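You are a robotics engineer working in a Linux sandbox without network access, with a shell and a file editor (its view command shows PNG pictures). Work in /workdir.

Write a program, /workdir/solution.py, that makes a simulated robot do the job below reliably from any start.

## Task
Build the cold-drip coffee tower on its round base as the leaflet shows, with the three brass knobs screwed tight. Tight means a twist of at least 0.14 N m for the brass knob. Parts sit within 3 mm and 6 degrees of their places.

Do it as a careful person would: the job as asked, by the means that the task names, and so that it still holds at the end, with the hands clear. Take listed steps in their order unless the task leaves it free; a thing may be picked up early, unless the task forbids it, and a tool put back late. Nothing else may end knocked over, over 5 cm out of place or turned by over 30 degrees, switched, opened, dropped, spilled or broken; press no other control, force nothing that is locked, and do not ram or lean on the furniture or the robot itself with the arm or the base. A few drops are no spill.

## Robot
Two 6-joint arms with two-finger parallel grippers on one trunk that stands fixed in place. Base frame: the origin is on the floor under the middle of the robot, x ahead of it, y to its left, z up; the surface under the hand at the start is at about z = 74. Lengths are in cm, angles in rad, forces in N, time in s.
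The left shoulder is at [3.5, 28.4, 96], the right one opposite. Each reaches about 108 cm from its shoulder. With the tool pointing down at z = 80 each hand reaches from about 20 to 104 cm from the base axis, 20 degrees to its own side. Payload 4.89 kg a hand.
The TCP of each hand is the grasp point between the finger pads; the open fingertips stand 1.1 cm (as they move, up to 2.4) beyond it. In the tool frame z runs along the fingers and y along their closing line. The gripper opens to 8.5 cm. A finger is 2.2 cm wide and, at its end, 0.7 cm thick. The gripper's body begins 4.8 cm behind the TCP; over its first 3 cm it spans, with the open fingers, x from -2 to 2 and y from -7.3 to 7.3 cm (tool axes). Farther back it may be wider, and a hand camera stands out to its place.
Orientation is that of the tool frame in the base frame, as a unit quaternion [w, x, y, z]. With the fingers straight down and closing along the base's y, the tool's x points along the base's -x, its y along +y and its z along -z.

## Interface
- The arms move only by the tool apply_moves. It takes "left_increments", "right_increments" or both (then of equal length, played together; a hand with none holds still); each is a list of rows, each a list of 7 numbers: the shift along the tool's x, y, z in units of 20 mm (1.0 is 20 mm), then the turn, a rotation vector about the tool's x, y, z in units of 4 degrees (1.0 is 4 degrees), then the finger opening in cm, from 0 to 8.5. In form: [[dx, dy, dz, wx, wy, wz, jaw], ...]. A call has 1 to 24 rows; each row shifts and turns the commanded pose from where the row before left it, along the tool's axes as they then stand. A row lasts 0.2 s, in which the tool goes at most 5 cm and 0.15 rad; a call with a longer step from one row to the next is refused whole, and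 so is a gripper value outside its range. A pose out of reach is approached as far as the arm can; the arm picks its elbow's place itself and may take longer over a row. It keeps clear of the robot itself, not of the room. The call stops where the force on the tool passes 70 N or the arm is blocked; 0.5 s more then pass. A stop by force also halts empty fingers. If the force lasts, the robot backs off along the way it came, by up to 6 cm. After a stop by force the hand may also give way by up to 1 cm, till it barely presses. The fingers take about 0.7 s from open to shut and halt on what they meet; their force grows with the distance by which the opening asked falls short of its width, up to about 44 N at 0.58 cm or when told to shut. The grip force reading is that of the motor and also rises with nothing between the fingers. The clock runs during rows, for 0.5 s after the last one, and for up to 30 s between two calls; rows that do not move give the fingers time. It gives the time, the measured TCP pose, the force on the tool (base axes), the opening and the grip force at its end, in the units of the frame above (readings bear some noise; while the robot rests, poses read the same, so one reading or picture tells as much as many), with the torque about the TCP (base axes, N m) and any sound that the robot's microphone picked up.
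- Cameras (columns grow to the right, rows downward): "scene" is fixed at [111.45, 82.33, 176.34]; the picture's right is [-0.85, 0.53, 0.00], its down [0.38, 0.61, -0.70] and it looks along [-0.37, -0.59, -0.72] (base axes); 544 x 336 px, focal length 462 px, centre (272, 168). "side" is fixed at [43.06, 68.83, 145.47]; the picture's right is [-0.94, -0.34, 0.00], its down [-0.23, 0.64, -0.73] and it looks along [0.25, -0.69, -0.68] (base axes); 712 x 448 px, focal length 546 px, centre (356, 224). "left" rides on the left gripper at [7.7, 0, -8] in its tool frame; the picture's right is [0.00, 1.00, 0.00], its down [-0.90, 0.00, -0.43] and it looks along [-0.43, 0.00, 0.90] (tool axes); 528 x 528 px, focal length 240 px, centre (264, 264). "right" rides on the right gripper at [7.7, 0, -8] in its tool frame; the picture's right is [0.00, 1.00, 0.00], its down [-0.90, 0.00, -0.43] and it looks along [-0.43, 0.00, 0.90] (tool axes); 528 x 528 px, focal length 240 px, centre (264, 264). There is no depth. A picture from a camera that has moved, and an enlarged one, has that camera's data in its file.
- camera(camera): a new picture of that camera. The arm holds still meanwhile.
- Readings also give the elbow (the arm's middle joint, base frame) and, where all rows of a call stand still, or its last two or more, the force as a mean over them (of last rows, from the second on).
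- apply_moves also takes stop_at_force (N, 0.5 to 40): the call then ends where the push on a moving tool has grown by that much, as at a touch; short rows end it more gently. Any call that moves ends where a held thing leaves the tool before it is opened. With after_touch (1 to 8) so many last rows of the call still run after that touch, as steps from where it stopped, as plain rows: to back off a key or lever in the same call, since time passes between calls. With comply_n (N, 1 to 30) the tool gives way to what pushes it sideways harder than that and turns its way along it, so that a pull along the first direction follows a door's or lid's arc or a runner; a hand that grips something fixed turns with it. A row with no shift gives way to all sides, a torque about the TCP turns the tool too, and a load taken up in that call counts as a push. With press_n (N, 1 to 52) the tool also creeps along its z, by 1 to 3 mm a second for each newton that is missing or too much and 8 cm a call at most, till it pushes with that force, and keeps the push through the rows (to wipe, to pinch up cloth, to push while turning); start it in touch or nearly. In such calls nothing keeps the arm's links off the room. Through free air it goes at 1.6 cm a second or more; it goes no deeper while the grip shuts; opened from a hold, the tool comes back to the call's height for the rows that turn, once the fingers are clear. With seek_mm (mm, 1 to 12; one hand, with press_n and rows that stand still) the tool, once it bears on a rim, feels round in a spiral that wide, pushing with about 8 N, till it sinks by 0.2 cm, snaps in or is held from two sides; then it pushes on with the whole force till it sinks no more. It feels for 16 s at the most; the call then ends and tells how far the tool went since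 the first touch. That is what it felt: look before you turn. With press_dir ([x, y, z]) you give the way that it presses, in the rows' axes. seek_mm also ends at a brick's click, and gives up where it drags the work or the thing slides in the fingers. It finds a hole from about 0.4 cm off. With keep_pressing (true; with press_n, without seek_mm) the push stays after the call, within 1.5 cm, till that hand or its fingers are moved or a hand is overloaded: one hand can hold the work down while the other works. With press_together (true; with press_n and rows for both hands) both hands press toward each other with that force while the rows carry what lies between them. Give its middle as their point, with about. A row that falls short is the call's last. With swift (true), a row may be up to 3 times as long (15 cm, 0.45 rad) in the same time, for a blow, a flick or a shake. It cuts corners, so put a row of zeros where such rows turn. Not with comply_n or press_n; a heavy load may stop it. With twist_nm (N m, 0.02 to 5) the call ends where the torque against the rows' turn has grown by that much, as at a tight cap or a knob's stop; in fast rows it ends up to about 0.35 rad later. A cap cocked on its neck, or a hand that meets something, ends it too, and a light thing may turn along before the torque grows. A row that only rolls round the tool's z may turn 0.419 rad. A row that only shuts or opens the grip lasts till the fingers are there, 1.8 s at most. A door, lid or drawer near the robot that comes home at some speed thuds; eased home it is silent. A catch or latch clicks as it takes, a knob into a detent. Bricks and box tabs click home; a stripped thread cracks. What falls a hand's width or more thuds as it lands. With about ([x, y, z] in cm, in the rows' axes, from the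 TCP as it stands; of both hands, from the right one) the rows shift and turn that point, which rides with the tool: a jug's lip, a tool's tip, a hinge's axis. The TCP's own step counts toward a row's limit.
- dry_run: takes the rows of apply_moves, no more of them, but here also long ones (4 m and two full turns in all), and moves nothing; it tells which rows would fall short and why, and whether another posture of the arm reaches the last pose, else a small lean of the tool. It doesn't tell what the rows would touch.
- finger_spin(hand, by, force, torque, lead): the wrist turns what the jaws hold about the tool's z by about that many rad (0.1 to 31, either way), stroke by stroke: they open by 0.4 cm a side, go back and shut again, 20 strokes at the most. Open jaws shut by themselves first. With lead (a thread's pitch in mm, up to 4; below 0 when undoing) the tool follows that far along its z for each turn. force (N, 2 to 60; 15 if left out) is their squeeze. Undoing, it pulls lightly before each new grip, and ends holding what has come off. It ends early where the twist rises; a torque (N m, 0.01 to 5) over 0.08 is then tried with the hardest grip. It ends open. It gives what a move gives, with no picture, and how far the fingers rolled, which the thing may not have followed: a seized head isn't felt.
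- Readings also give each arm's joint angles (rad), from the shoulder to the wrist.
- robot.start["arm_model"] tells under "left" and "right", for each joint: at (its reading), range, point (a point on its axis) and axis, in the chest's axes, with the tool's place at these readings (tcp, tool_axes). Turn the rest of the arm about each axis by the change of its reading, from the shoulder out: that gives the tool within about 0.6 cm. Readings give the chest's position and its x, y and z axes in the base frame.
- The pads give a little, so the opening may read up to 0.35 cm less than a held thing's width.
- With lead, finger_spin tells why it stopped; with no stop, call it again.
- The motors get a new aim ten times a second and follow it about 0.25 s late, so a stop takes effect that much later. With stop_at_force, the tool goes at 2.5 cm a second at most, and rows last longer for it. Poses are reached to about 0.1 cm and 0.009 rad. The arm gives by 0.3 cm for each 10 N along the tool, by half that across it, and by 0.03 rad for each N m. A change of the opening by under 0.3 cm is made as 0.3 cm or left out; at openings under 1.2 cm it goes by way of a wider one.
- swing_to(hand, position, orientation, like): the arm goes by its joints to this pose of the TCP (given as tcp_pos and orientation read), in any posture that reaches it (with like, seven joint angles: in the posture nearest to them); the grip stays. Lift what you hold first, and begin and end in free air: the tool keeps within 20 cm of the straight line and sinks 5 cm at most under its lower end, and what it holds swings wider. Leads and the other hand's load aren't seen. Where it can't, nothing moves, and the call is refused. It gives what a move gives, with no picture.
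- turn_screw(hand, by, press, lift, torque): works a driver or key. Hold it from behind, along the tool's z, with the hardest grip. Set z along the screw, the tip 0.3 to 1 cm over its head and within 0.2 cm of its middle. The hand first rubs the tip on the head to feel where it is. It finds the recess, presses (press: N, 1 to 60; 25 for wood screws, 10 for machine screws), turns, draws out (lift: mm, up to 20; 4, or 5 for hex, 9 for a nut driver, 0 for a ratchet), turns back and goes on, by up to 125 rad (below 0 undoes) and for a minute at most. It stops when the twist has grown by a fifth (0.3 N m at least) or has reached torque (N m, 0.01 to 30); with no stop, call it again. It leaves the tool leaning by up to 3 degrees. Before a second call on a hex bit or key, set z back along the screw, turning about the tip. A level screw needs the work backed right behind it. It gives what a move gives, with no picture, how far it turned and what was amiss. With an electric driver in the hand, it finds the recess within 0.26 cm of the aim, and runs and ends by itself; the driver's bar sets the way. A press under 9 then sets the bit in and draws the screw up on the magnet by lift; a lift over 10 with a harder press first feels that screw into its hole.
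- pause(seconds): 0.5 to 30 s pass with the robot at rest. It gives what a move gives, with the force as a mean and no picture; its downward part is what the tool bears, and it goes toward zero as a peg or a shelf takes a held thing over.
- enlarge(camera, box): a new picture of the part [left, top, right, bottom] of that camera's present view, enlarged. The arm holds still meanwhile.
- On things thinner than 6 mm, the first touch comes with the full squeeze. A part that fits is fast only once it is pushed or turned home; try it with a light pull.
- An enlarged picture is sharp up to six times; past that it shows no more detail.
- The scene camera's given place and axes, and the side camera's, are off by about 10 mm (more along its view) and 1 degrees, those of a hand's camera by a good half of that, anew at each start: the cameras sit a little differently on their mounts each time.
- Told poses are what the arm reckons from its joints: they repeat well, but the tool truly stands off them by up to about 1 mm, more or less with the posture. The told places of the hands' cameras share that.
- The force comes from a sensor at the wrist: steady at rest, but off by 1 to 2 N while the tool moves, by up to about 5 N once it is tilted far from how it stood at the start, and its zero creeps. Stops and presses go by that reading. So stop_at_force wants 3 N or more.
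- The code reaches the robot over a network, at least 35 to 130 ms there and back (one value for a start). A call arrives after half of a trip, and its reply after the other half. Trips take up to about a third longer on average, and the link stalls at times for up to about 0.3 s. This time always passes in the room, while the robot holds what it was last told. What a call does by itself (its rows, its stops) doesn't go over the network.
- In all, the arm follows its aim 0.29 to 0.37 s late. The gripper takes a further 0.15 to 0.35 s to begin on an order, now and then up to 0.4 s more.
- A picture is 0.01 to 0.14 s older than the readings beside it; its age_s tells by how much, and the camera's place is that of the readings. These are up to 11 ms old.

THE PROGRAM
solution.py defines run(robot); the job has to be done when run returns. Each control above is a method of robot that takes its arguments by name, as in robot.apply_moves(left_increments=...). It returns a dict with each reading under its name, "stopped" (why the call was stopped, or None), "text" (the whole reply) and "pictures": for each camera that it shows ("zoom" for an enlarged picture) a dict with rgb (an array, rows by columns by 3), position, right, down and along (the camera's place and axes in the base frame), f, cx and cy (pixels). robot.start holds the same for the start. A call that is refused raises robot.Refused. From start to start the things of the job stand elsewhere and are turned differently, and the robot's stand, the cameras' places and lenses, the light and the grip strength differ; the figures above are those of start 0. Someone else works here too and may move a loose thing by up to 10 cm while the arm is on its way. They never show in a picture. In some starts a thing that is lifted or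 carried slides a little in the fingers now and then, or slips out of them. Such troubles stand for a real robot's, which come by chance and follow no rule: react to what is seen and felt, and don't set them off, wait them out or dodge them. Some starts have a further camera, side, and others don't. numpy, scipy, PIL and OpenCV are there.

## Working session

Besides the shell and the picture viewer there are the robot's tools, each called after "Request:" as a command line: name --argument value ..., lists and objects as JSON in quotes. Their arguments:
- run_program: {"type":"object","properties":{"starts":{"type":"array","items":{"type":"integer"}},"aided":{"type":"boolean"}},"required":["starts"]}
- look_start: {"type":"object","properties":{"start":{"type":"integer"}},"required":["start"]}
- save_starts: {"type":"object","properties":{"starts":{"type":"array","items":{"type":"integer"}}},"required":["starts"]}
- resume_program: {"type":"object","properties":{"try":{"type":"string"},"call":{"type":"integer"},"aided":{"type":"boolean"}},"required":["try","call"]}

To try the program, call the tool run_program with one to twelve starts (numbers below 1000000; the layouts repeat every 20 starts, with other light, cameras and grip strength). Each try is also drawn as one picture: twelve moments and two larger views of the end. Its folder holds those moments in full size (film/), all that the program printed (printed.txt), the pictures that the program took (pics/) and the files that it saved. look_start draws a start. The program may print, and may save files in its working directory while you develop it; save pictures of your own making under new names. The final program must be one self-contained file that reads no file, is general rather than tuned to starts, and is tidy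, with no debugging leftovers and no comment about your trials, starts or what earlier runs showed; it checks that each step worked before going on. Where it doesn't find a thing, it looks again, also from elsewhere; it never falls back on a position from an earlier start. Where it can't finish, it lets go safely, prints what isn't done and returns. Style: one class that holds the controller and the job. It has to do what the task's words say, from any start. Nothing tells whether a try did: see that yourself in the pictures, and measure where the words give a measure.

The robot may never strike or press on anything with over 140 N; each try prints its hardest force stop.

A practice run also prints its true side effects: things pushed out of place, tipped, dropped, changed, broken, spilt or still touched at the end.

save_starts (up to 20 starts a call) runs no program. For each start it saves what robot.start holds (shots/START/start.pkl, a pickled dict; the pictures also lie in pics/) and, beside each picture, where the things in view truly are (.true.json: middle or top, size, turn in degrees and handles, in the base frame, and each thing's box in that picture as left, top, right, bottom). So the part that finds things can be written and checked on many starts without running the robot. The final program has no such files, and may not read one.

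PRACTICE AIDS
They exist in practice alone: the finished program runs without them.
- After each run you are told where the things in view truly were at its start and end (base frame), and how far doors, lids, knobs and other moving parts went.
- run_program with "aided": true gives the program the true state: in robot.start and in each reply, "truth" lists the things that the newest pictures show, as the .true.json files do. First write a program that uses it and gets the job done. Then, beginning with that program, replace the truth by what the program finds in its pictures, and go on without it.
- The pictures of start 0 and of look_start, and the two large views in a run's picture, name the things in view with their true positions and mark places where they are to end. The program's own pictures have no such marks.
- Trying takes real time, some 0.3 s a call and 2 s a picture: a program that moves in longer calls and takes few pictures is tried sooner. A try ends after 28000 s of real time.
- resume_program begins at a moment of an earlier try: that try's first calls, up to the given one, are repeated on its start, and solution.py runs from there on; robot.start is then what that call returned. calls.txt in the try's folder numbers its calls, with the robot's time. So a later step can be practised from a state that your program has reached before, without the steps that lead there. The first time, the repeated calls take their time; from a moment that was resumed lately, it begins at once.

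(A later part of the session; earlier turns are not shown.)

```bash
cd /workdir && sed -n 300,580p src/50_builder.py
```

```text
    def sight(self, hand, part, step):
        """A view from each hand of a part and its supports; the watcher's is made to agree on the supports."""
        supports = [thing for thing in self.tower if thing.name == step.support]
        own, side = (self.look_at(h, [part, *supports], 0.8) for h in (hand, OTHER[hand]))
        shifts = [0 * Z]
        for support in supports:
            screens = without([*self.tower, part], support)
            pose, trust = fit([own], support.form, support.pose, STANDING, (0.3, 0.2, 0.15, 0.1, 0.1), screens=screens)
            if trust > SURE + 0.1:
                support.pose = pose
            pose, trust = fit([side], support.form, support.pose, SHIFTED, (0.4, 0.3, 0.2, 0.15, 0.1), screens=screens)
            if trust > SURE:
                shifts.append(support.pose[:3, 3] - pose[:3, 3])
        side.pose = shifted(side.pose, np.mean(shifts[1:] or shifts, 0))
        return own, side

    # ------------------------------------------------------------ planning

    def plan(self, part, goal, rise, things, tilts=TILTS, margin=0.25):
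        """Chooses the hand, the grip and the way round that take a part to a goal, coming from rise above it."""
        grip, plans = HOLDS[part.name], []
        spins = socket_angles(4 if part.form.squares else 18)
        turns = socket_angles(symmetry(part.form) or 18)
        for tilt, hand in product(tilts, HANDS):
            if any(plan.grade > 14.5 - 10 * abs(tilt) for plan in plans):
                break
            watcher = arm_balls(OTHER[hand], self.watch_pose(OTHER[hand], goal[2, 3]), WIDE_OPEN)
            around = (without(things, part), watcher)
            grips = [grip_pose(part.name, spin, tilt, side) for spin in spins for side in (1, -1)[:1 + bool(grip.side)]]
            picks = grades(hand, [part.pose @ g for g in grips], hover_height(part.name), opening(part.name), *around, margin)
            for index in np.argsort(-picks)[:6 if symmetry(part.form) else 1]:
                ends = [goal @ upright(0 * Z, angle) for angle in turns]
                places = grades(hand, [end @ grips[index] for end in ends], rise, grip.width + 1.0, *around, 0.15)
                worst = min(picks[index], places.max())
                grade = worst if worst < 0 else (picks[index] + places.max()) / 2 - 10 * abs(tilt)
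                plans.append(Record(grade=grade, hand=hand, part=part, grip=grips[index], goal=ends[places.argmax()]))
        return max(plans, key=lambda plan: plan.grade)

    def plan_step(self, part, index, margin=0.25):
        """The plan for a part as that of a step, with things as they will stand by then."""
        step, tower = STEPS[index], finished(self.tower)[:index + 1]
        later = [thing for thing in self.loose if any(thing.name == other.name for other in STEPS[index:])]
        tilts = TILTS[:2] if step.name == "knob" else TILTS
        return self.plan(part, seat_on(tower, step), carry_height(step), tower + later + self.rack, tilts, margin)

    def turn_of(self, part):
        """The index of the last step that needs a part of its kind."""
        return max(index for index, step in enumerate(STEPS) if step.name == part.name)

    def free_spots(self, part):
        """Places on the bare table, well away from everything, where a part could stand; the best first."""
        grid, radius = self.whole_table(), part.form.radius
        score = 1 - 30 * ring_mean(self.clutter, 0, radius + 1.5) - 1.5 * ring_mean(self.clutter, 0, 12)
        score -= 0.006 * norm(grid[..., :2] - part.pose[:2, 3]) + (np.abs(grid[..., 1] - self.middle) > 56)
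        for thing in self.things():
            score -= norm(grid[..., :2] - thing.pose[:2, 3]) < thing.form.radius + radius + 2.5
        return [upright(place + TABLE * Z) for place in peaks(score, grid, 16, 5.0)]

    def relocate(self, part):
        """Moves a loose part to a free place from which it can be taken when its turn comes."""
        for spot in self.free_spots(part):
            plan = self.plan(part, spot, 3.0, self.things())
            origin, part.pose = part.pose, plan.goal
            fine = plan.grade >= 0 and self.plan_step(part, self.turn_of(part), margin=1.0).grade >= 0
            part.pose = origin
            if fine:
                self.watch(OTHER[plan.hand], spot[2, 3])
                self.pick(plan)
                self.set_down(plan.hand, plan.goal)
                return True
        return False

    def make_room(self):
        """Moves aside each part that the tower would put out of the hands' reach before its turn."""
        for part in list(self.loose):
            near = norm(part.pose[:2, 3] - self.tower[0].pose[:2, 3]) < part.form.radius + 22
            if near and not in_rack(part.name) and self.plan_step(part, self.turn_of(part), margin=0.7).grade < 0:
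                self.relocate(part)

    # ------------------------------------------------------------ handling

    def pick(self, plan):
        hand, part = plan.hand, plan.part
        height = hover_height(part.name)
        self.jaw[hand] = opening(part.name)
        self.travel(hand, shifted(part.pose @ plan.grip, height * Z))
        there = self.refit(hand, part)
        if there:
            self.move(hand, shifted(part.pose @ plan.grip, height * Z))
            there = self.feel_down(hand, height, 0.5, 6.0) and self.refit(hand, part)
        self.loose = without(self.loose, part)
        if there and norm((part.pose @ plan.grip - self.tool(hand))[:3, 3]) < 0.6:
            self.move(hand, part.pose @ plan.grip)
            self.set_jaw(hand, 0.0)
            if abs(self.gap(hand) - HOLDS[part.name].width) < 0.4:
                part.in_tool, self.held[hand] = inverse(plan.grip), part
                self.rise(hand, 4.0)
                return
        self.lost.append(part)
        raise RuntimeError(f"the {part.name} was not where it had been seen")

    def let_go(self, hand):
        part, self.held[hand] = self.held[hand], None
        self.set_jaw(hand, HOLDS[part.name].width + 1.0)
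        self.rise(hand, hover_height(part.name))

    def set_down(self, hand, goal):
        """Stands the held part on the table."""
        part = self.held[hand]
        self.travel(hand, shifted(goal @ inverse(part.in_tool), 3.0 * Z))
        if self.feel_down(hand, 3.8, 0.25, 4.0):
            raise RuntimeError(f"the {part.name} did not meet the table")
        part.pose = goal
        self.let_go(hand)
        if not self.refit(hand, part):
            self.lost.append(part)
            raise RuntimeError(f"the {part.name} did not stay where it was set down")
        self.loose.append(part)

    def measure(self, hand, step):
        """Finds how the held part sits in the fingers, and where its supports stand."""
        part = self.held[hand]
        part.pose = self.tool(hand) @ part.in_tool
        pads = self.tool(hand) @ pose_of((tip_length(self.gap(hand)) - HOLDS[part.name].depth) * Z)
        prior = (0.3, 0.1, 0.3, 0.01, 0.03, 0.03 if part.form.sockets else 0.005)
        part.pose, part.trust = fit(self.sight(hand, part, step), part.form, part.pose, prior, frame=pads,
                                    screens=self.tower)
        part.in_tool = inverse(self.tool(hand)) @ part.pose

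    def align(self, hand, step, height):
        """Brings the held part upright over its seat, by sight."""
        part = self.held[hand]
        for _ in range(4):
            self.measure(hand, step)
            goal = shifted(seat_on(self.tower, step), height * Z)
            off = yaw_of(inverse(goal) @ part.pose)
            goal = goal @ upright(0 * Z, off - wrap(off, 2 * np.pi / symmetry(part.form)) if symmetry(part.form) else off)
            error = inverse(part.pose) @ goal
            self.move(hand, goal @ inverse(part.pose) @ self.aim[hand])
            if norm(error[:3, 3]) < 0.25 and norm(turn_vector(error)) < 0.02:
                return

    def over_seat(self, hand, step):
        return (self.tool(hand) @ self.held[hand].in_tool)[2, 3] - seat_on(self.tower, step)[2, 3]

    def insert(self, hand, step):
        """Lowers the held part into its seat; if it catches, looks again and tries a little to one side."""
        depth = 0.85 if step.name == "knob" else 0.25
        for offset in (0 * Z, 0 * Z, *(0.1 * radial(socket_angles(4)))):
            self.align(hand, step, step.entry + 1.2)
            if offset.any():
                self.move(hand, shifted(self.aim[hand], offset))
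            self.feel_down(hand, step.entry + 1.6, 0.15, 5.0)
            if step.name != "knob" and self.over_seat(hand, step) < max(step.entry - 0.3, depth):
                self.press(hand, 12.0)
            if self.over_seat(hand, step) < depth:
                return
            self.rise(hand, step.entry + 1.2 - self.over_seat(hand, step))
        raise RuntimeError(f"the {step.name} would not go into its seat")

    def screw(self, hand, step, grip):
        """Runs the held knob down its stud in long strokes of the wrist, then tightens it."""
        seat, height = seat_on(self.tower, step)[:3, 3], self.over_seat(hand, step)
        self.held[hand], first = None, steering(hand, self.aim[hand])[5]
        yaws = heading(hand, seat) + np.linspace(2.6, -2.6, 14 if grip[2, 2] < -0.9999 else 38)
        spin = steering(hand, grip)[5]
        stroke = [upright(seat, yaw - spin) @ grip for yaw in yaws]
        stroke = [pose for pose in stroke if spare_reach(hand, shifted(pose, height * Z))[0] > 0.6]
        sweep = (len(stroke) - 1) * (yaws[0] - yaws[1])
        start = inverse(pose_of(seat)) @ self.aim[hand]
        poses = [upright(seat - 0.08 * Z, -angle) @ start for angle in np.arange(0, min(2.5, sweep / 2, first - yaws[-1]), 0.14)]
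        self.jaw[hand] = HOLDS["knob"].width - 0.2
        self.play(hand, [self.aim[hand]] * 2 + poses, twist_nm=0.1)
        for _ in range(int(70 / sweep)):
            level = [shifted(pose, height * Z) for pose in stroke]
            self.jaw[hand] = HOLDS["knob"].width + 1.0
            here = np.argmin([norm(turn_vector(inverse(pose) @ self.aim[hand])) for pose in level])
            self.play(hand, [self.aim[hand], *between(hand, self.aim[hand], level[here], 1.0), *level[:here][::-1]])
            height = max(height - THREAD_PITCH * sweep / (2 * np.pi), -0.05)
            self.jaw[hand] = HOLDS["knob"].width - 0.2
            if not self.play(hand, [level[0]] * 2 + [shifted(pose, height * Z) for pose in stroke], twist_nm=0.1):
                break
        self.set_jaw(hand, HOLDS["knob"].width + 1.0)
        self.move(hand, shifted(stroke[len(stroke) // 2], height * Z))
        for _ in range(3):
            self.reading = self.robot.finger_spin(hand=hand, by=12.0, force=15.0, torque=TIGHT, lead=10 * THREAD_PITCH)
            self.aim[hand] = self.tool(hand)
            if "torque" in (self.reading["stopped"] or ""):
                return
        raise RuntimeError("the knob would not get tight")

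    def check(self, hand, part, step):
        """Looks whether a part that was let go sits in its place."""
        views = self.sight(hand, part, step)
        pose, part.trust = fit(views, part.form, part.pose, LOOSE, screens=self.tower)
        error = inverse(seat_on(self.tower, step)) @ pose
        part.pose = fit(views[:1], part.form, part.pose, STANDING, screens=self.tower)[0]
        return error

    def do(self, step):
        """Takes a step's part to its place in the tower."""
        index = len(self.tower) - 1
        plans = [self.plan_step(part, index) for part in self.loose if part.name == step.name]
        if not plans:
            raise RuntimeError(f"the {step.name} was not found")
        plan = max(plans, key=lambda plan: plan.grade)
        hand, part = plan.hand, plan.part
        if plan.grade < 0:
            if in_rack(part.name) or not self.relocate(part):
                raise RuntimeError(f"neither hand can take the {step.name} to its place")
            return
        self.watch(OTHER[hand], plan.goal[2, 3])
        above = shifted(plan.goal @ plan.grip, carry_height(step) * Z)
        if part.form.sockets:
            self.jaw[hand] = WIDE_OPEN
            self.travel(hand, above)
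            posts = self.tower[-3:]
            view = self.look_at(hand, posts, 0.8)
            for post in posts:
                pose, trust = fit([view], post.form, post.pose, STANDING, (0.3, 0.2, 0.15, 0.1), screens=without(self.tower, post))
                post.pose = pose if trust > SURE else post.pose
        self.pick(plan)
        self.travel(hand, above)
        if carry_height(step) > step.entry + 3:
            self.align(hand, step, carry_height(step))
            self.feel_down(hand, carry_height(step) - step.entry - 1.2, 0.5, 4.0)
        self.insert(hand, step)
        part.pose = seat_on(self.tower, step)
        if step.name == "knob":
            self.screw(hand, step, plan.grip)
            self.held[hand] = part
        self.let_go(hand)
        self.check(hand, part, step)
        self.tower.append(part)

    # ------------------------------------------------------------ the whole

    def recover(self):
        """Frees the hands and finds what has gone astray."""
        for hand in HANDS:
            part = self.held[hand]
            if part:
                raise RuntimeError("still holding")
            if self.tool(hand)[2, 3] < TABLE + 20 or self.jaw[hand] < 1:
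                self.set_jaw(hand, max(self.gap(hand) + 1.0, 3.0))
                self.rise(hand, 5.0)
        for part in self.lost[-1:]:
            if part.name in self.missing():
                self.look_near(part.pose[:3, 3], 13 + part.form.radius)
        self.find_parts()

    def build(self, views=None):
        if not self.tower:
            views = self.find_base()
        troubles, settled = 0, views is None
        while self.steps_left():
            try:
                if not settled:
                    self.find_parts(views)
                    views = None
                    self.make_room()
                    settled = True
                self.do(self.steps_left()[0])
            except RuntimeError as trouble:
                print(f"Trouble: {trouble}.")
                troubles, settled, views = troubles + 1, False, None
                if troubles > 4:
                    raise
                self.recover()
        for hand in HANDS:
            self.watch(hand, TABLE + 30)


def run(robot):
    TowerBuilder(robot).build()
```

```bash
cd /workdir && cat dev.py off.py res.py lg.py refine.py build.sh
```

```text
# ================= development only
import pickle, time, traceback, base64, zlib
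np.set_printoptions(precision=2, suppress=True, linewidth=200)
LOG = []; STATES = {}
_print = print
def print(*a):
    with open('log.txt', 'a') as f: _print(*a, file=f)
class Spy:
    def __init__(s, robot):
        s.r, s.start, s.n = robot, robot.start, 0
        if 'left_orientation' not in s.start: s.start = pickle.loads(zlib.decompress(base64.b64decode(STATE[1])))['reading']
    def __getattr__(s, name):
        def f(**kw):
            t0 = time.time(); r = getattr(s.r, name)(**kw); s.n += 1; r['real'] = time.time() - t0
            h = kw.get('hand') or ('left' if 'left_increments' in kw else 'right')
            LOG.append(('call', s.n, name, kw, {k: v for k, v in r.items() if k != 'pictures'}))
            extra = [l for l in r['text'].split('\n') if not any(l.startswith(p) for p in ('t:', 'left_', 'right_', 'chest', 'left joints', 'right joints'))]
            if name != 'enlarge' and (r['stopped'] or extra or name != 'apply_moves' or 'press_n' in kw):
                print('   #%d %s %s z%.2f F%s gap%.2f %s %s' % (s.n, name[:6], {k: v for k, v in kw.items() if 'incr' not in k and k != 'press_dir'}, r[h + '_tcp_pos'][2], r[h + '_ft_force'], r[h + '_finger_gap'], (r['stopped'] or '')[:18], ' | '.join(e for e in extra if 'changed by as much' not in e)[:400]))
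            return r
        return f
_fit = fit
def fit(views, form, pose, prior, *a, **k):
    out = _fit(views, form, pose, prior, *a, **k)
    if QUIET[0] == 0 and views:
        name = next((n for n in SHAPES if SHAPES[n] is form), '?')
        LOG.append(('fit', [dict((x, y) for x, y in vars(v).items() if x != 'image') for v in views], name, pose, out, prior, a, k.get('frame'), [(t.name, t.pose) for t in k.get('screens', ())]))
        d = out[0] @ inverse(pose)
        print('      fit %s %s q%.2f d%s r%s' % (name, [v.n for v in views], out[1], (out[0][:3, 3] - pose[:3, 3]) * 10, np.degrees(turn_vector(d)).round(1)))
    return out
QUIET = [0]
def hush(name):
    f = getattr(TowerBuilder, name)
    def g(self, *a, **k):
        QUIET[0] += 1
        try: return f(self, *a, **k)
        finally: QUIET[0] -= 1
    setattr(TowerBuilder, name, g)
for _n in ('find_base', 'identify'): hush(_n)
class Dev(TowerBuilder):
    def look(self, *a, **k):
        v = TowerBuilder.look(self, *a, **k); v.n = self.robot.n
        LOG.append(('view', dict((x, y) for x, y in vars(v).items() if x != 'image')))
        return v
    def identify(self, views, grid):
        before = list(self.loose); d = TowerBuilder.identify(self, views, grid)
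        print('identify', [v.n for v in views], ' '.join('%s%s%.2f' % (p.name[:5], p.pose[:2, 3].round(1), p.trust) for p in self.loose if not any(p is q for q in before)), 'MISSING', self.missing(), [(p.name, p.pose[:2, 3].round(), round(p.trust, 2)) for p in d[:3]])
        return d
    def calibrate(self, hand, *a):
        b = TowerBuilder.calibrate(self, hand, *a); print('calib', hand, b.pose[:3, 3], '%.2f' % b.trust); return b
    def pick(self, p):
        s = steering(p.hand, p.part.pose @ p.grip); e = steering(p.hand, p.goal @ p.grip)
        print('== %s #%d t%.0f %s grade %.1f pick %s lean %s yaw %.0f goal %s yaw %.0f' % (p.part.name, self.robot.n, self.reading['t'], p.hand, p.grade, s[:3].round(1), np.degrees(s[3:5]).round(), np.degrees(s[5]), p.goal[:3, 3].round(1), np.degrees(e[5])))
        TowerBuilder.pick(self, p)
    def check(self, hand, part, step):
        e = TowerBuilder.check(self, hand, part, step)
        print('   CHECK %s q%.2f mm%s lean %.1f' % (part.name, part.trust, e[:3, 3] * 10, np.degrees(lean_of(e)))); return e
    def recover(self):
        self.save(); print('RECOVER at', self.robot.n, traceback.format_exc()[-400:])
        if HALT and 'had been seen' not in traceback.format_exc():
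            for c in ('scene', 'left', 'right'): self.robot.camera(camera=c)
            raise SystemError('halt')
        TowerBuilder.recover(self)
    def steps_left(self):
        return TowerBuilder.steps_left(self)
    def save(self):
        STATES[self.robot.n] = pickle.dumps({k: slim(v) for k, v in vars(self).items() if k not in ('robot',) and k != 'reading'} | {'reading': {k: v for k, v in self.reading.items() if k != 'pictures'}})
    def do(self, step):
        self.save()
        if len(self.tower) > LAST: raise SystemError('last')
        TowerBuilder.do(self, step)
    def feel_down(self, hand, *a):
        ok = TowerBuilder.feel_down(self, hand, *a)
        if self.held[hand] and self.held[hand].name == self.steps_left()[0].name: print('      over seat %.2f' % self.over_seat(hand, STEPS[len(self.tower) - 1]))
        return ok
    def set_jaw(self, hand, o):
        TowerBuilder.set_jaw(self, hand, o)
        if o == 0: print('      gap %.2f F%s' % (self.gap(hand), self.reading[hand + '_ft_force']))
    def let_go(self, hand):
        if self.held[hand].name == self.steps_left()[0].name: print('      release over seat %.2f' % self.over_seat(hand, self.steps_left()[0]))
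        TowerBuilder.let_go(self, hand)
def slim(v):
    if isinstance(v, dict): return {k: slim(x) for k, x in v.items()}
    if isinstance(v, np.ndarray) and v.size > 9999: return v.astype(bool)
    if isinstance(v, list): return [slim(x) for x in v]
    if isinstance(v, Record) and hasattr(v, 'form'): return Record(**{**vars(v), 'form': None})
    return v
HALT = True; STATE = None; LAST = 99
def RESUME(b): pass
def run(robot):
    b = Dev(Spy(robot)); t = time.time()
    try:
        if STATE:
            n, blob = STATE; b.robot.n = n; 
            vars(b).update(pickle.loads(zlib.decompress(base64.b64decode(blob))))
            b.lost = getattr(b, 'lost', []); b.clutter = None if b.clutter is None else b.clutter.astype(np.float32)
            for p in b.things() + b.lost + [p for p in b.held.values() if p]: p.form = SHAPES[p.name]
            RESUME(b)
        b.build()
    except SystemError as e: print('ended:', e); _print('ended:', e)
    except Exception: print(traceback.format_exc()); _print(traceback.format_exc()[-150:])
    print('calls', b.robot.n, 'real %.0f s' % (time.time() - t), 'cpu %.0f' % time.process_time())
    pickle.dump((LOG, STATES), open('log.pkl', 'wb'))
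from lg import *
import lg, dv
exec(open('/workdir/src/50_builder.py').read(), vars(dv))
from dv import *
def state(run,n=None):
    L,S=load(run); n=max(S) if n is None else n
    b=TowerBuilder.__new__(TowerBuilder); vars(b).update(pickle.loads(S[n]))
    b.lost=getattr(b,'lost',[])
    for p in b.things()+b.lost+[p for p in b.held.values() if p]: p.form=SHAPES[p.name]
    if getattr(b,'clutter',None) is not None: b.clutter=b.clutter.astype(np.float32)
    return b,L
def getviews(run,L,ns,b):
    V=views(run,L); out=[]
    for n in ns:
        v=view_of(run,V[n]); v.pose=v.told@b.mount[v.hand]; v.table=b.table_tint[v.hand]; out.append(v)
    return out
#!/usr/bin/env python3
import sys,pickle,zlib,base64,subprocess
run,n,last=sys.argv[1],int(sys.argv[2]),int(sys.argv[3])
L,S=pickle.load(open(f'runs/{run}/log.pkl','rb'))
open('/tmp/o.py','w').write('STATE = (%d, %r); LAST = %d\n'%(n,base64.b64encode(zlib.compress(S[n])).decode(),last)+(sys.argv[4] if len(sys.argv)>4 else '')+'\n')
subprocess.run(['./build.sh','dev.py','/tmp/o.py'])
from dv import *
def load(run):
    L,S=pickle.load(open(f'/workdir/runs/{run}/log.pkl','rb')); return L,S
import functools,os
@functools.cache
def paths(run):
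    ns=[e[1] for e in load(run)[0] if e[0]=='call' and e[2]=='enlarge']
    fs=sorted(glob.glob(f'/workdir/runs/{run}/pics/*_zoom.png'),key=lambda f:int(os.path.basename(f).split('_')[0]))
    if len(fs)!=len(ns): print('count',len(fs),len(ns))
    return dict(zip(ns[::-1],fs[::-1]))
def path_of(run,n): return paths(run)[n]
def view_of(run,d):
    v=Record(**d); v.rgb=np.array(Image.open(path_of(run,v.n)).convert('RGB')); v.image=colour_planes(v.rgb); return v
def views(run,L): return {e[1]['n']:e[1] for e in L if e[0]=='view'}
def show(run,ns,w=None,cols=4,scale=1):
    L,S=load(run); ims=[]
    for n in ns:
        fs=[e for e in L if e[0]=='fit' and any(v['n']==n for v in e[1])]
        if not fs: ims.append(view_of(run,views(run,L)[n]).rgb); continue
        a=None
        for e in fs:
            v=view_of(run,[v for v in e[1] if v['n']==n][0])
            if a is not None: v.rgb=a
            a=draw(v,[(SHAPES[e[2]],e[4][0])],1,[part_at(*t) for t in e[8]])
        ims.append(a)
    grid([i[::-1,::-1] for i in ims],min(cols,len(ims)),w=w)
if __name__=='__main__':
    import sys; show(sys.argv[1],[int(x) for x in sys.argv[2:]],cols=3 if len(sys.argv)<9 else 4,w=None if len(sys.argv)<9 else 440)
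from lg import *
import sys
MODELS={
'base':(dict(R=8.8,r=2.96,h=2.4,b=2.0),lambda R,r,h,b:shape([(R,0,h)],bores=[(r,b,h)],circles=[(r,b)][:0],sockets=3)),
'coaster':(dict(R=2.9,h=1.2),lambda R,h:shape([(R,0,h)])),
'carafe':(dict(R=2.85,r=2.57,h=7.3),lambda R,r,h:shape([(R,0,h)],bores=[(r,.4,h)],glass=True)),
'funnel':(dict(r=2.5,s=.8,R=2.8,h=1.8),lambda r,s,R,h:shape([(r,0,s),(R,s,h)])),
'long post':(dict(t=.6,a=1.1,w=.99,b=13.7,h=14.65),lambda t,a,w,b,h:shape(squares=[(t,0,a),(w,a,b),(t,b,h)])),
'middle shelf':(dict(R=7.95,r=2.35,h=1.4),lambda R,r,h:shape([(R,0,h)],bores=[(r,0,h)],sockets=6)),
'top shelf':(dict(R=7.95,r=2.35,h=1.4),lambda R,r,h:shape([(R,0,h)],bores=[(r,0,h)],sockets=3)),
'brew cylinder':(dict(R=2.27,h=8.6,F=2.85,a=3.5,b=4.0,r=1.97,f=0.),lambda R,h,F,a,b,r,f:shape([(R,f,h),(F,a,b)],bores=[(r,.4,h)],glass=True)),
'basket':(dict(r=1.9,f=.2,a=5.6,R=2.5,h=6.7,i=1.85),lambda r,f,a,R,h,i:shape([(r,f,a),(R,a,h)],bores=[(i,5.4,h)])),
'shower disk':(dict(r=1.78,s=.75,R=2.5,h=1.6),lambda r,s,R,h:shape([(r,0,s),(R,s,h)])),
'short post':(dict(t=.6,a=1.1,w=.99,b=10.6,c=11.55,s=.3,h=13.1),lambda t,a,w,b,c,s,h:shape([(s,c,h)],[(t,0,a),(w,a,b),(t,b,c)])),
'knob':(dict(R=1.0,h=1.27,d=1.0),lambda R,h,d:shape([(R,0,h)],dome=d)),
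'flask':(dict(n=2.28,a=2.0,R=2.87,h=10.,r=2.57,t=.9,z=4.0,i=.45),lambda n,a,R,h,r,t,z,i:shape([(n,0,a),(R,a,h)],bores=[(r,2.4,h)],circles=[(t,z),(i,z)],glass=True)),
'valve stem':(dict(r=.4,f=.6,a=10.6,R=.6,h=13.),lambda r,f,a,R,h:shape([(r,f,a),(R,a,h)])),
'flask lid':(dict(r=2.5,s=.8,R=2.87,h=1.85,i=.7),lambda r,s,R,h,i:shape([(r,0,s),(R,s,h)],bores=[(i,0,h)])),
}
runs=sys.argv[1].split(','); names=sys.argv[2].split(',') if len(sys.argv)>2 else MODELS
for name in names:
    par,mk=MODELS[name]; keys=list(par); x0=np.array([par[k] for k in keys],float); x=x0.copy()
    E=[]
    for run in runs:
        for e in load(run)[0]:
            if e[0]=='fit' and e[2]==name and e[4][1]>0.35:
                for v in e[1]: E.append([view_of(run,v),e[4][0].copy(),[part_at(*t) for t in e[8]],np.zeros(3)])
    E=E[:40]
    if not E: continue
    for reach in (.25,.15,.1,.1,.07):
        rows=[];offs=[];ws=[]
        form=mk(*x)
        for k,(v,pose,scr,dr) in enumerate(E):
            P,al,ac=seen_edges(v,form,pose,scr)
            if not len(P): continue
            off,st,ins=find_edges(v,P,al,ac,reach)
            J=np.zeros((len(P),len(x)+3*len(E)))
            for j in range(len(x)):
                y=x.copy(); y[j]+=1e-5; Q=seen_edges(v,mk(*y),pose,scr)[0]
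                if len(Q)!=len(P): Q=Q[cdist(P,Q).argmin(1)]
                J[:,j]=np.clip(((Q-P)*ac).sum(1)/1e-5,-2,2)
            J[:,len(x)+3*k:len(x)+3*k+3]=ac
            rows.append(J);offs.append(off);ws.append(st)
        rows=np.vstack(rows);offs=np.concatenate(offs);ws=np.concatenate(ws)
        st=robust_step(rows,offs,ws,.4*reach,np.r_[[.1]*len(x),[.08,.08,.05]*len(E)],np.r_[x-x0,np.concatenate([e[3] for e in E])])
        x+=st[:len(x)]
        for k,e in enumerate(E): d=st[len(x)+3*k:][:3]; e[1][:3,3]+=d; e[3]+=d
    print(name,len(E),' '.join('%s %.2f>%.3f'%(k,a,b) for k,a,b in zip(keys,x0,x)),'q%.2f'%np.mean(ws*(abs(offs)<.04)),'dz %.2f'%np.mean([e[3][2] for e in E]))
#!/bin/bash
cd /workdir; cat src/[0-9]*.py "$@" > solution.py; python3 -m py_compile solution.py && echo built
```

```bash
cd /workdir && ls runs | tail -12; ls runs/015_start293; ls runs/015_start293/film; sed -n '/== flask #/,$p' runs/015_start293/log.txt | cut -c1-200 | head -120
```

```text
014_start264
014_start265
014_start266
014_start267
014_start268
014_start269
015_start288
015_start290
015_start291
015_start292
015_start293
015_start294
calls.txt
film
film.png
log.pkl
log.txt
pics
printed.txt
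solution.py
00_0s.png
01_44s.png
02_106s.png
03_151s.png
04_214s.png
05_303s.png
06_465s.png
07_640s.png
08_841s.png
09_993s.png
10_1162s.png
11_1255s.png
== flask #491 t1034 right grade 16.2 pick [ 70.1 -36.2  83.3] lean [-0.  0.] yaw -0 goal [58.3  4.3 99.2] yaw 31
      fit flask [493] q0.55 d[-0.07  0.08  0.01] r[ 0. -0.  0.]
      fit flask [496] q0.45 d[0.08 0.09 0.01] r[0. 0. 0.]
      gap 5.76 F[-0.5, 0.4, 0.1]
      fit top shelf [502] q0.74 d[ 0.38 -0.99  0.02] r[-0. -0.  0.]
      fit top shelf [503] q0.92 d[ 0.03  1.02 -0.47] r[-0.  0. -0.]
      fit flask [502, 503] q0.53 d[-0.84 -0.05 -0.22] r[ 0.2  0.  -0. ]
      fit top shelf [505] q0.74 d[-0.02  0.11  0.01] r[-0. -0.  0.]
      fit top shelf [506] q0.90 d[-0.01  1.04 -0.43] r[-0.  0. -0.]
      fit flask [505, 506] q0.53 d[-0.23  0.52  0.19] r[ 0.2 -0.  -0. ]
   #508 apply_ {'stop_at_force': 5.0} z110.11 F[-0.8, -0.4, 0.3] gap5.76 stopped in row 14  
      over seat 1.62
   #509 apply_ {'press_n': 12.0} z110.09 F[-0.7, 1.2, 10.0] gap5.76  
      fit top shelf [511] q0.77 d[-0.03  0.19  0.02] r[-0. -0.  0.]
      fit top shelf [512] q0.88 d[ 0.03  0.77 -0.43] r[-0.  0. -0.]
      fit flask [511, 512] q0.57 d[-0.07 -0.19  1.33] r[-0.1 -0.3  0. ]
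      fit top shelf [514] q0.77 d[ 0.09 -0.29  0.02] r[ 0. -0.  0.]
      fit top shelf [515] q0.89 d[-0.06  1.04 -0.48] r[-0.  0. -0.]
      fit flask [514, 515] q0.55 d[ 0.08 -0.51  0.05] r[-0.2 -0.2  0. ]
   #517 apply_ {'stop_at_force': 5.0} z110.12 F[-0.2, -0.3, 0.1] gap5.76 stopped in row 13  
      over seat 1.77
      fit top shelf [519] q0.75 d[-0.14 -0.01  0.02] r[-0. -0.  0.]
      fit top shelf [520] q0.89 d[ 0.05  1.06 -0.5 ] r[-0.  0. -0.]
      fit flask [519, 520] q0.54 d[-0.06  0.01 -0.27] r[-0.  0.  0.]
   #523 apply_ {'stop_at_force': 5.0} z108.32 F[-1.1, -0.5, -0.7] gap5.76 stopped in row 24  
      over seat -0.06
   #524 apply_ {'press_n': 12.0} z108.30 F[-1.5, -1.2, 9.4] gap5.76  
      release over seat -0.08
      fit top shelf [527] q0.67 d[-0.    0.23  0.01] r[ 0. -0.  0.]
      fit top shelf [528] q0.83 d[ 0.07  1.33 -0.5 ] r[-0. -0. -0.]
      fit flask [527, 528] q0.60 d[ 0.93 -0.25 -0.28] r[-0.1 -0.3 -0. ]
      fit flask [527] q0.64 d[ 0.14 -0.29  0.  ] r[-0.  0. -0.]
   CHECK flask q0.60 mm[-0.99  0.33 -0.29] lean 0.3
== valve stem #529 t1097 left grade 15.9 pick [55.1 38.  87.7] lean [0. 0.] yaw -11 goal [58.4  4.2 99.9] yaw -29
      fit valve stem [531] q0.46 d[-0.24 -0.07 -0.  ] r[ 0. -0. -0.]
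      fit valve stem [534] q0.52 d[0.03 0.06 0.  ] r[ 0. -0.  0.]
      gap 1.16 F[-0.6, 1.1, 0.4]
      fit flask [540] q0.70 d[0.34 1.21 0.01] r[-0. -0.  0.]
      fit flask [541] q0.59 d[ 0.22 -1.57 -0.92] r[ 0. -0.  0.]
      fit valve stem [540, 541] q0.81 d[-0.15  0.57 -0.43] r[0.1 0.2 0. ]
      over seat 4.43
      fit flask [544] q0.74 d[-0.31  0.18 -0.  ] r[-0.  0. -0.]
      fit flask [545] q0.58 d[ 0.88  0.57 -1.17] r[ 0.  0. -0.]
      fit valve stem [544, 545] q0.85 d[-0.32  0.29  1.56] r[ 0.2  0.5 -0. ]
      over seat -0.36
   #549 apply_ {'press_n': 12.0} z112.60 F[-1.4, 1.6, 11.5] gap1.16  
      release over seat -0.37
      fit flask [552] q0.73 d[-0.37  0.41 -0.01] r[-0.  0. -0.]
      fit flask [553] q0.61 d[ 1.17  0.67 -1.26] r[ 0. -0.  0.]
      fit valve stem [552, 553] q0.73 d[-0.17  0.33 -1.65] r[-0.   0.1  0. ]
      fit valve stem [552] q0.74 d[-0.35  0.56 -0.  ] r[-0. -0. -0.]
   CHECK valve stem q0.73 mm[-0.21  0.05 -1.64] lean 0.1
== flask lid #554 t1143 right grade 15.3 pick [ 56.1 -44.9  76.9] lean [0. 0.] yaw -0 goal [ 58.3   4.3 108.4] yaw 31
      fit flask lid [556] q0.94 d[ 0.11 -0.14  0.  ] r[-0. -0. -0.]
      fit flask lid [559] q0.90 d[-0.    0.01 -0.  ] r[-0. -0. -0.]
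      gap 5.80 F[0.0, -0.4, 0.0]
      fit flask [565] q0.69 d[ 0.06 -1.68  0.01] r[ 0. -0.  0.]
      fit flask [566] q0.70 d[ 0.57  3.19 -1.62] r[-0. -0.  0.]
      fit flask lid [565, 566] q0.80 d[-0.87  0.2   0.47] r[-0.7  1.3 -0. ]
      fit flask [568] q0.64 d[ 0.22 -0.03  0.01] r[ 0. -0.  0.]
      fit flask [569] q0.71 d[ 0.37  3.2  -1.58] r[ 0. -0.  0.]
      fit flask lid [568, 569] q0.85 d[ 0.22 -0.05  0.34] r[-0.3  0.5  0. ]
   #572 apply_ {'stop_at_force': 5.0} z111.95 F[-0.3, 0.0, 0.9] gap5.80 stopped in row 12  
      over seat 0.71
   #573 apply_ {'press_n': 12.0} z111.62 F[1.6, -0.6, 11.0] gap5.80  
      fit flask [575] q0.70 d[-1.12 -0.12  0.01] r[-0.  0. -0.]
      fit flask [576] q0.70 d[ 0.41  3.23 -1.57] r[-0. -0.  0.]
      fit flask lid [575, 576] q0.52 d[1.02 0.7  0.23] r[-0.2  0.4  0. ]
      fit flask [578] q0.69 d[-0.48 -0.07  0.01] r[-0.  0. -0.]
      fit flask [579] q0.69 d[ 0.92  3.28 -1.58] r[ 0.  0. -0.]
      fit flask lid [578, 579] q0.57 d[ 0.22  0.11 -0.25] r[ 0.  -0.1 -0. ]
   #582 apply_ {'stop_at_force': 5.0} z111.83 F[0.5, 0.2, -0.1] gap5.80 stopped in row 14  
      over seat 0.59
   #583 apply_ {'press_n': 12.0} z111.72 F[0.7, 0.4, 11.3] gap5.80  
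      fit flask [585] q0.70 d[-0.09 -0.31  0.01] r[-0.  0. -0.]
      fit flask [586] q0.69 d[ 0.36  3.44 -1.49] r[-0. -0.  0.]
      fit flask lid [585, 586] q0.53 d[ 0.61  0.21 -0.09] r[ 0.  -0.1 -0. ]
      fit flask [588] q0.72 d[0.03 0.19 0.01] r[-0.  0. -0.]
      fit flask [589] q0.69 d[ 0.48  3.14 -1.62] r[-0. -0.  0.]
      fit flask lid [588, 589] q0.60 d[ 0.61  0.4  -0.1 ] r[ 0.2 -0.4 -0. ]
   #593 apply_ {'stop_at_force': 5.0} z111.82 F[0.3, -0.9, 0.8] gap5.80 stopped in row 13  
      over seat 0.55
   #594 apply_ {'press_n': 12.0} z111.79 F[0.3, 0.0, 11.4] gap5.80  
      fit flask [596] q0.69 d[-0.07 -0.01  0.  ] r[-0. -0.  0.]
      fit flask [597] q0.70 d[ 0.6   3.18 -1.6 ] r[ 0. -0.  0.]
      fit flask lid [596, 597] q0.49 d[-0.31 -0.15 -0.56] r[-0.1  0.1 -0. ]
      fit flask [599] q0.71 d[-0.11  0.02  0.  ] r[-0.  0. -0.]
      fit flask [600] q0.70 d[ 0.68  3.14 -1.63] r[ 0. -0.  0.]
      fit flask lid [599, 600] q0.54 d[ 0.1   0.25 -0.14] r[ 0.3 -0.6 -0. ]
   #603 apply_ {'stop_at_force': 5.0} z115.44 F[-0.1, -0.1, 0.2] gap5.80 stopped in row 14  
      over seat 4.10
   #604 apply_ {'press_n': 12.0} z115.28 F[-0.5, -0.5, 12.3] gap5.80  
      fit flask [606] q0.71 d[-0.05 -0.03  0.  ] r[-0.  0. -0.]
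      fit flask [607] q0.69 d[ 0.72  3.11 -1.64] r[-0. -0. -0.]
      fit flask lid [606, 607] q0.60 d[-0.53 -0.35  0.52] r[-0.4  0.7 -0. ]
      fit flask [609] q0.70 d[ 0.21 -0.02  0.01] r[-0.  0. -0.]
      fit flask [610] q0.69 d[ 0.61  3.17 -1.63] r[-0. -0.  0.]
      fit flask lid [609, 610] q0.64 d[-0.14 -0.24  0.26] r[-0.5  0.7  0. ]
   #613 apply_ {'stop_at_force': 5.0} z115.30 F[-0.6, -0.4, 0.3] gap5.80 stopped in row 15  
      over seat 4.05
   #614 apply_ {'press_n': 12.0} z115.23 F[0.6, -0.7, 12.1] gap5.80  
      fit flask [616] q0.69 d[-0.05 -0.    0.01] r[-0. -0.  0.]
      fit flask [617] q0.69 d[ 0.58  3.17 -1.66] r[-0. -0.  0.]
      fit flask lid [616, 617] q0.66 d[-1.47 -0.8   0.92] r[-1.1  1.8  0. ]
      fit flask [619] q0.67 d[-0.23 -0.24  0.  ] r[-0.  0. -0.]
      fit flask [620] q0.69 d[ 0.86  3.21 -1.76] r[-0. -0.  0.]
      fit flask lid [619, 620] q0.72 d[-1.02 -0.81  0.17] r[-0.6  1.  -0. ]
      fit flask [622] q0.66 d[-0.02  0.1   0.01] r[-0.  0. -0.]
      fit flask [623] q0.69 d[ 0.92  3.34 -1.65] r[ 0. -0.  0.]
      fit flask lid [622, 623] q0.74 d[-0.13  0.11 -0.25] r[-0.2  0.2 -0. ]
   #627 apply_ {'stop_at_force': 5.0} z111.82 F[-0.7, -0.2, 0.2] gap5.80 stopped in row 13  
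      over seat 0.66
   #628 apply_ {'press_n': 12.0} z111.60 F[-0.8, 0.2, 10.6] gap5.80  
Trouble: the flask lid would not go into its seat.
RECOVER at 629     ~~~~~~~^^^^^^^^^^^^^^^^^^^^^^
  File "solution.py", line 1403, in do
    TowerBuilder.do(self, step)
    ~~~~~~~~~~~~~~~^^^^^^^^^^^^
  File "solution.py", line 1282, in do
    self.insert(hand, step)
```

```bash
cd /workdir && time python3 refine.py 015_start293,015_start288 "flask,valve stem,flask lid"; cat dv.py
```

```text
flask 40 n 2.28>2.366 a 2.00>2.070 R 2.87>2.890 h 10.00>9.999 r 2.57>2.566 t 0.90>0.891 z 4.00>3.969 i 0.45>0.432 q0.53 dz 0.00
valve stem 32 r 0.40>0.378 f 0.60>0.584 a 10.60>10.527 R 0.60>0.575 h 13.00>13.004 q0.57 dz -0.00
flask lid 40 r 2.50>2.377 s 0.80>0.826 R 2.87>2.876 h 1.85>1.822 i 0.70>0.685 q0.58 dz 0.00
import glob,pickle,time
from PIL import Image
exec(''.join(open(f).read() for f in sorted(glob.glob('/workdir/src/*.py')) if int(f.split('/')[-1][:2])<50))
def mkview(h,r,pic,mount=np.eye(4)):
    q=r[h+'_orientation']; tool=pose_of(r[h+'_tcp_pos'],Rotation.from_quat([*q[1:],q[0]]).as_matrix())
    told=pose_of(pic['position'],Rotation.from_matrix(np.array([pic['right'],pic['down'],pic['along']]).T).as_matrix())
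    return Record(other_arm=(np.zeros((1,1,3)),np.zeros(1)),hand=h,image=colour_planes(pic['rgb']),rgb=pic['rgb'],told=told,pose=told@mount,f=pic['f'],middle=np.array([pic['cx'],pic['cy']]),tool=tool,gap=min(8.5,r[h+'_finger_gap']))
def draw(view,items,scale=1,screens=()):
    a=view.rgb if hasattr(view,'rgb') else (np.clip(np.exp(view.image[...,:1])-12,0,255).repeat(3,2)).astype(np.uint8)
    a=cv2.resize(a,None,fx=scale,fy=scale,interpolation=cv2.INTER_CUBIC)
    for form,pose in items:
        P,_,_=seen_edges(view,form,pose,screens)
        for u,v in project(view,P)*scale:
            if 0<=u<a.shape[1] and 0<=v<a.shape[0]: a[int(v):int(v)+1+(scale>1),int(u):int(u)+1+(scale>1)]=(0,255,0)
    return a
def grid(ims,n,path='/workdir/v/a.png',w=None):
    ims=[cv2.resize(i,(w,w),interpolation=cv2.INTER_AREA) if w else i for i in ims]
    while len(ims)%n: ims.append(ims[0]*0)
    Image.fromarray(np.vstack([np.hstack(ims[i:i+n]) for i in range(0,len(ims),n)])).save(path)
np.set_printoptions(precision=2,suppress=True,linewidth=170)
TN={'tower base':'base','cork coaster':'coaster','drip carafe':'carafe','funnel lid':'funnel','coffee basket':'basket','water flask':'flask'}
def tposes(T):
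    o={}
    for x in T:
        n=TN.get(x['name'],x['name'])
        if n in SHAPES: o.setdefault(n,[]).append(upright(np.array(x['centre'])-SHAPES[n].height/2*Z,np.radians(x['yaw']+90)))
    return o
real	3m34.988s
user	2m25.710s
sys	0m0.689s
```

```bash
cd /workdir && python3 lg.py 015_start293 502 503 540 541 565 566
```

```text
(no output)
```

View /workdir/v/a.png

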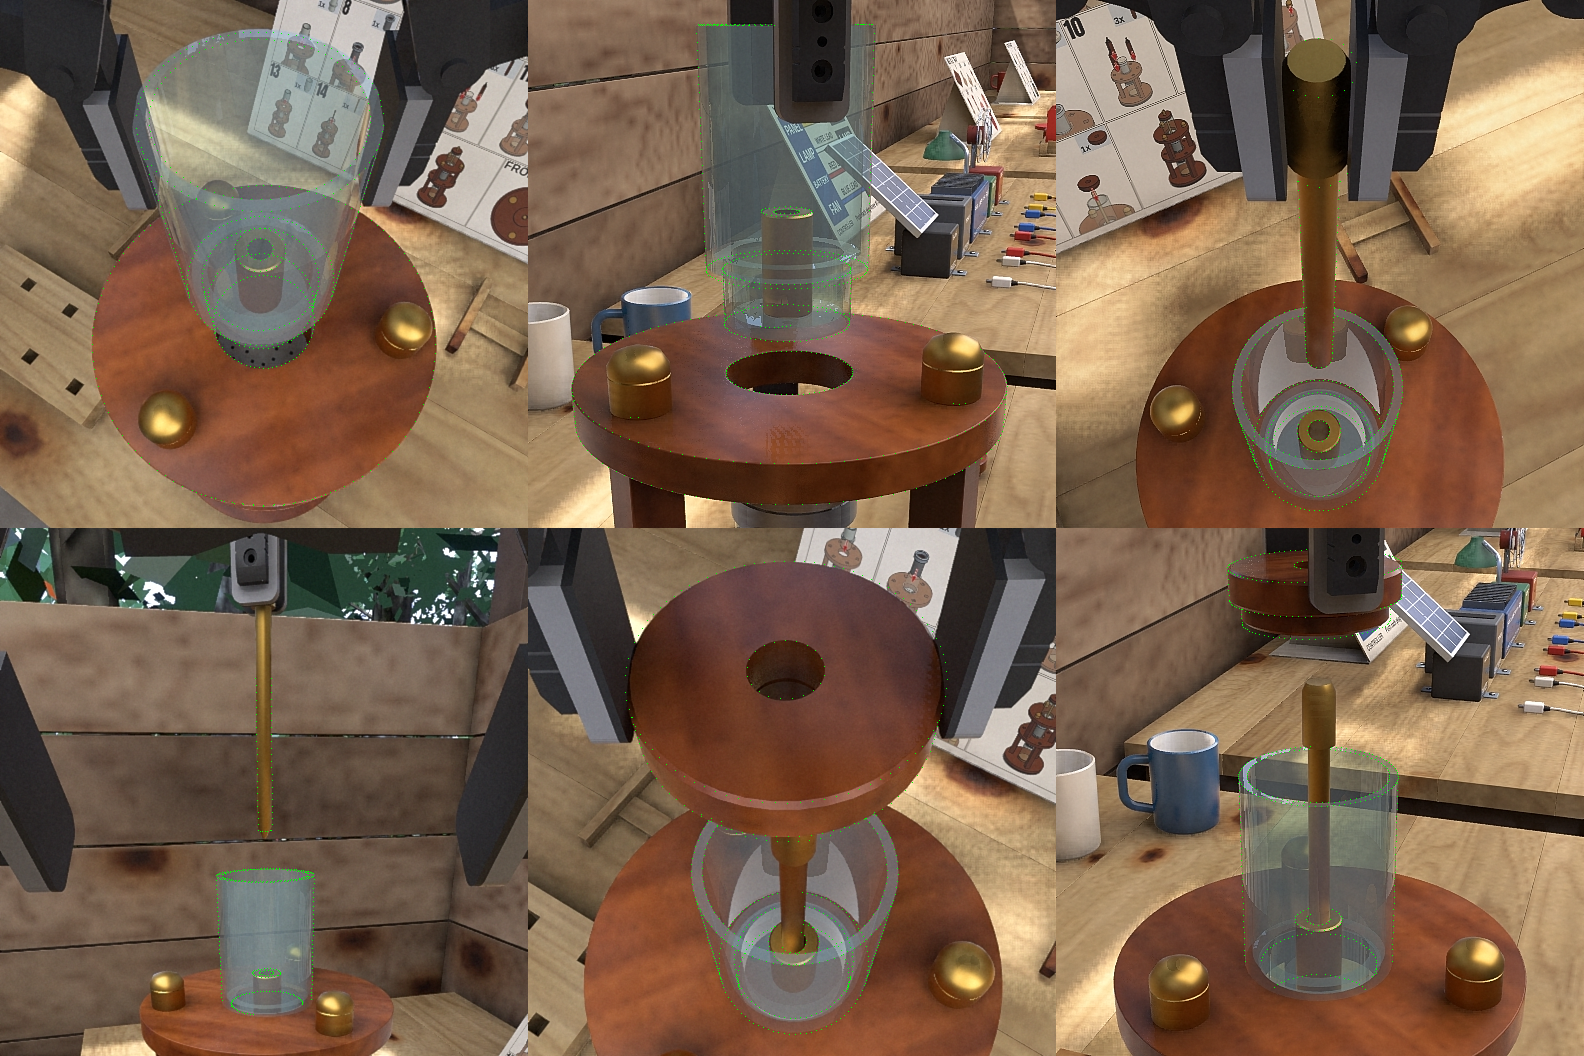

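```bash
cd /workdir && sed -n '/== long post #106/,$p' runs/015_start291/log.txt | cut -c1-170 | head -40; python3 lg.py 015_start291 118 119 121 122 126 127
```

```text
== long post #106 t196 left grade 14.6 pick [55.2 15.7 89. ] lean [0. 0.] yaw -84 goal [71.6  5.4 75.3] yaw 63
      fit long post [108] q0.94 d[ 2.02 -0.17 -0.  ] r[-0.   0.   0.8]
      fit long post [111] q0.95 d[ 0.08 -0.05  0.  ] r[-0.   0.   0.2]
      gap 2.00 F[0.4, -0.6, 0.5]
      fit base [118] q0.89 d[-1.39 -0.78 -0.02] r[-0.   0.   0.1]
      fit base [119] q0.70 d[ 1.34  0.02 -0.41] r[ 0. -0.  0.]
      fit long post [118, 119] q0.62 d[-1.35 -0.15  0.3 ] r[ 0.1 -0.1 -0. ]
      fit base [121] q0.93 d[-0.   -0.19 -0.02] r[-0.  0. -0.]
      fit base [122] q0.69 d[ 1.26  0.33 -0.39] r[ 0. -0.  0.]
      fit long post [121, 122] q0.62 d[-0.27 -1.12  1.41] r[ 0.1 -0.1 -0. ]
   #124 apply_ {'stop_at_force': 5.0} z89.39 F[0.2, -1.5, 0.1] gap2.00 stopped in row 12  
      over seat 1.13
      fit base [126] q0.95 d[ 0.1   0.23 -0.02] r[-0.  0. -0.]
      fit base [127] q0.71 d[ 1.21  0.01 -0.38] r[ 0. -0.  0.]
      fit long post [126, 127] q0.60 d[-0.46 -0.21  0.16] r[-0.1  0.1 -0. ]
   #129 apply_ {'stop_at_force': 5.0} z89.53 F[0.7, -1.0, 0.0] gap2.00 stopped in row 11  
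      over seat 1.29
      fit base [131] q0.96 d[-0.02 -0.11 -0.02] r[-0. -0. -0.]
      fit base [132] q0.70 d[ 1.27  0.23 -0.43] r[ 0. -0.  0.]
      fit long post [131, 132] q0.58 d[-0.31 -0.8   0.16] r[-0.3  0.1 -0. ]
   #135 apply_ {'stop_at_force': 5.0} z89.53 F[0.8, -0.8, 0.1] gap2.00 stopped in row 11  
      over seat 1.31
      fit base [137] q0.94 d[-0.11  0.11 -0.02] r[-0.  -0.   0.1]
      fit base [138] q0.68 d[ 1.3   0.05 -0.33] r[ 0. -0.  0.]
      fit long post [137, 138] q0.60 d[-0.49 -0.38 -0.12] r[-0.3  0.1 -0. ]
   #141 apply_ {'stop_at_force': 5.0} z89.53 F[0.0, -0.1, 0.4] gap2.00 stopped in row 11  
      over seat 1.29
      fit base [143] q0.96 d[-0.06 -0.16 -0.02] r[-0.  -0.  -0.1]
      fit base [144] q0.70 d[ 1.32  0.15 -0.29] r[ 0. -0.  0.]
      fit long post [143, 144] q0.61 d[-0.62 -1.54 -0.43] r[-0.6  0.3 -0. ]
   #147 apply_ {'stop_at_force': 5.0} z89.52 F[0.0, -0.3, 0.5] gap2.00 stopped in row 12  
      over seat 1.24
      fit base [149] q0.96 d[-0.1  -0.09 -0.02] r[-0. -0. -0.]
      fit base [150] q0.70 d[ 1.46  0.19 -0.22] r[ 0. -0.  0.]
      fit long post [149, 150] q0.62 d[-0.18  0.11 -0.11] r[ 0. -0. -0.]
   #153 apply_ {'stop_at_force': 5.0} z89.51 F[0.3, -0.6, 0.3] gap2.00 stopped in row 11  
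      over seat 1.22
Trouble: the long post would not go into its seat.
RECOVER at 154     ~~~~~~~^^^^^^^^^^^^^^^^^^^^^^
  File "solution.py", line 1403, in do
```

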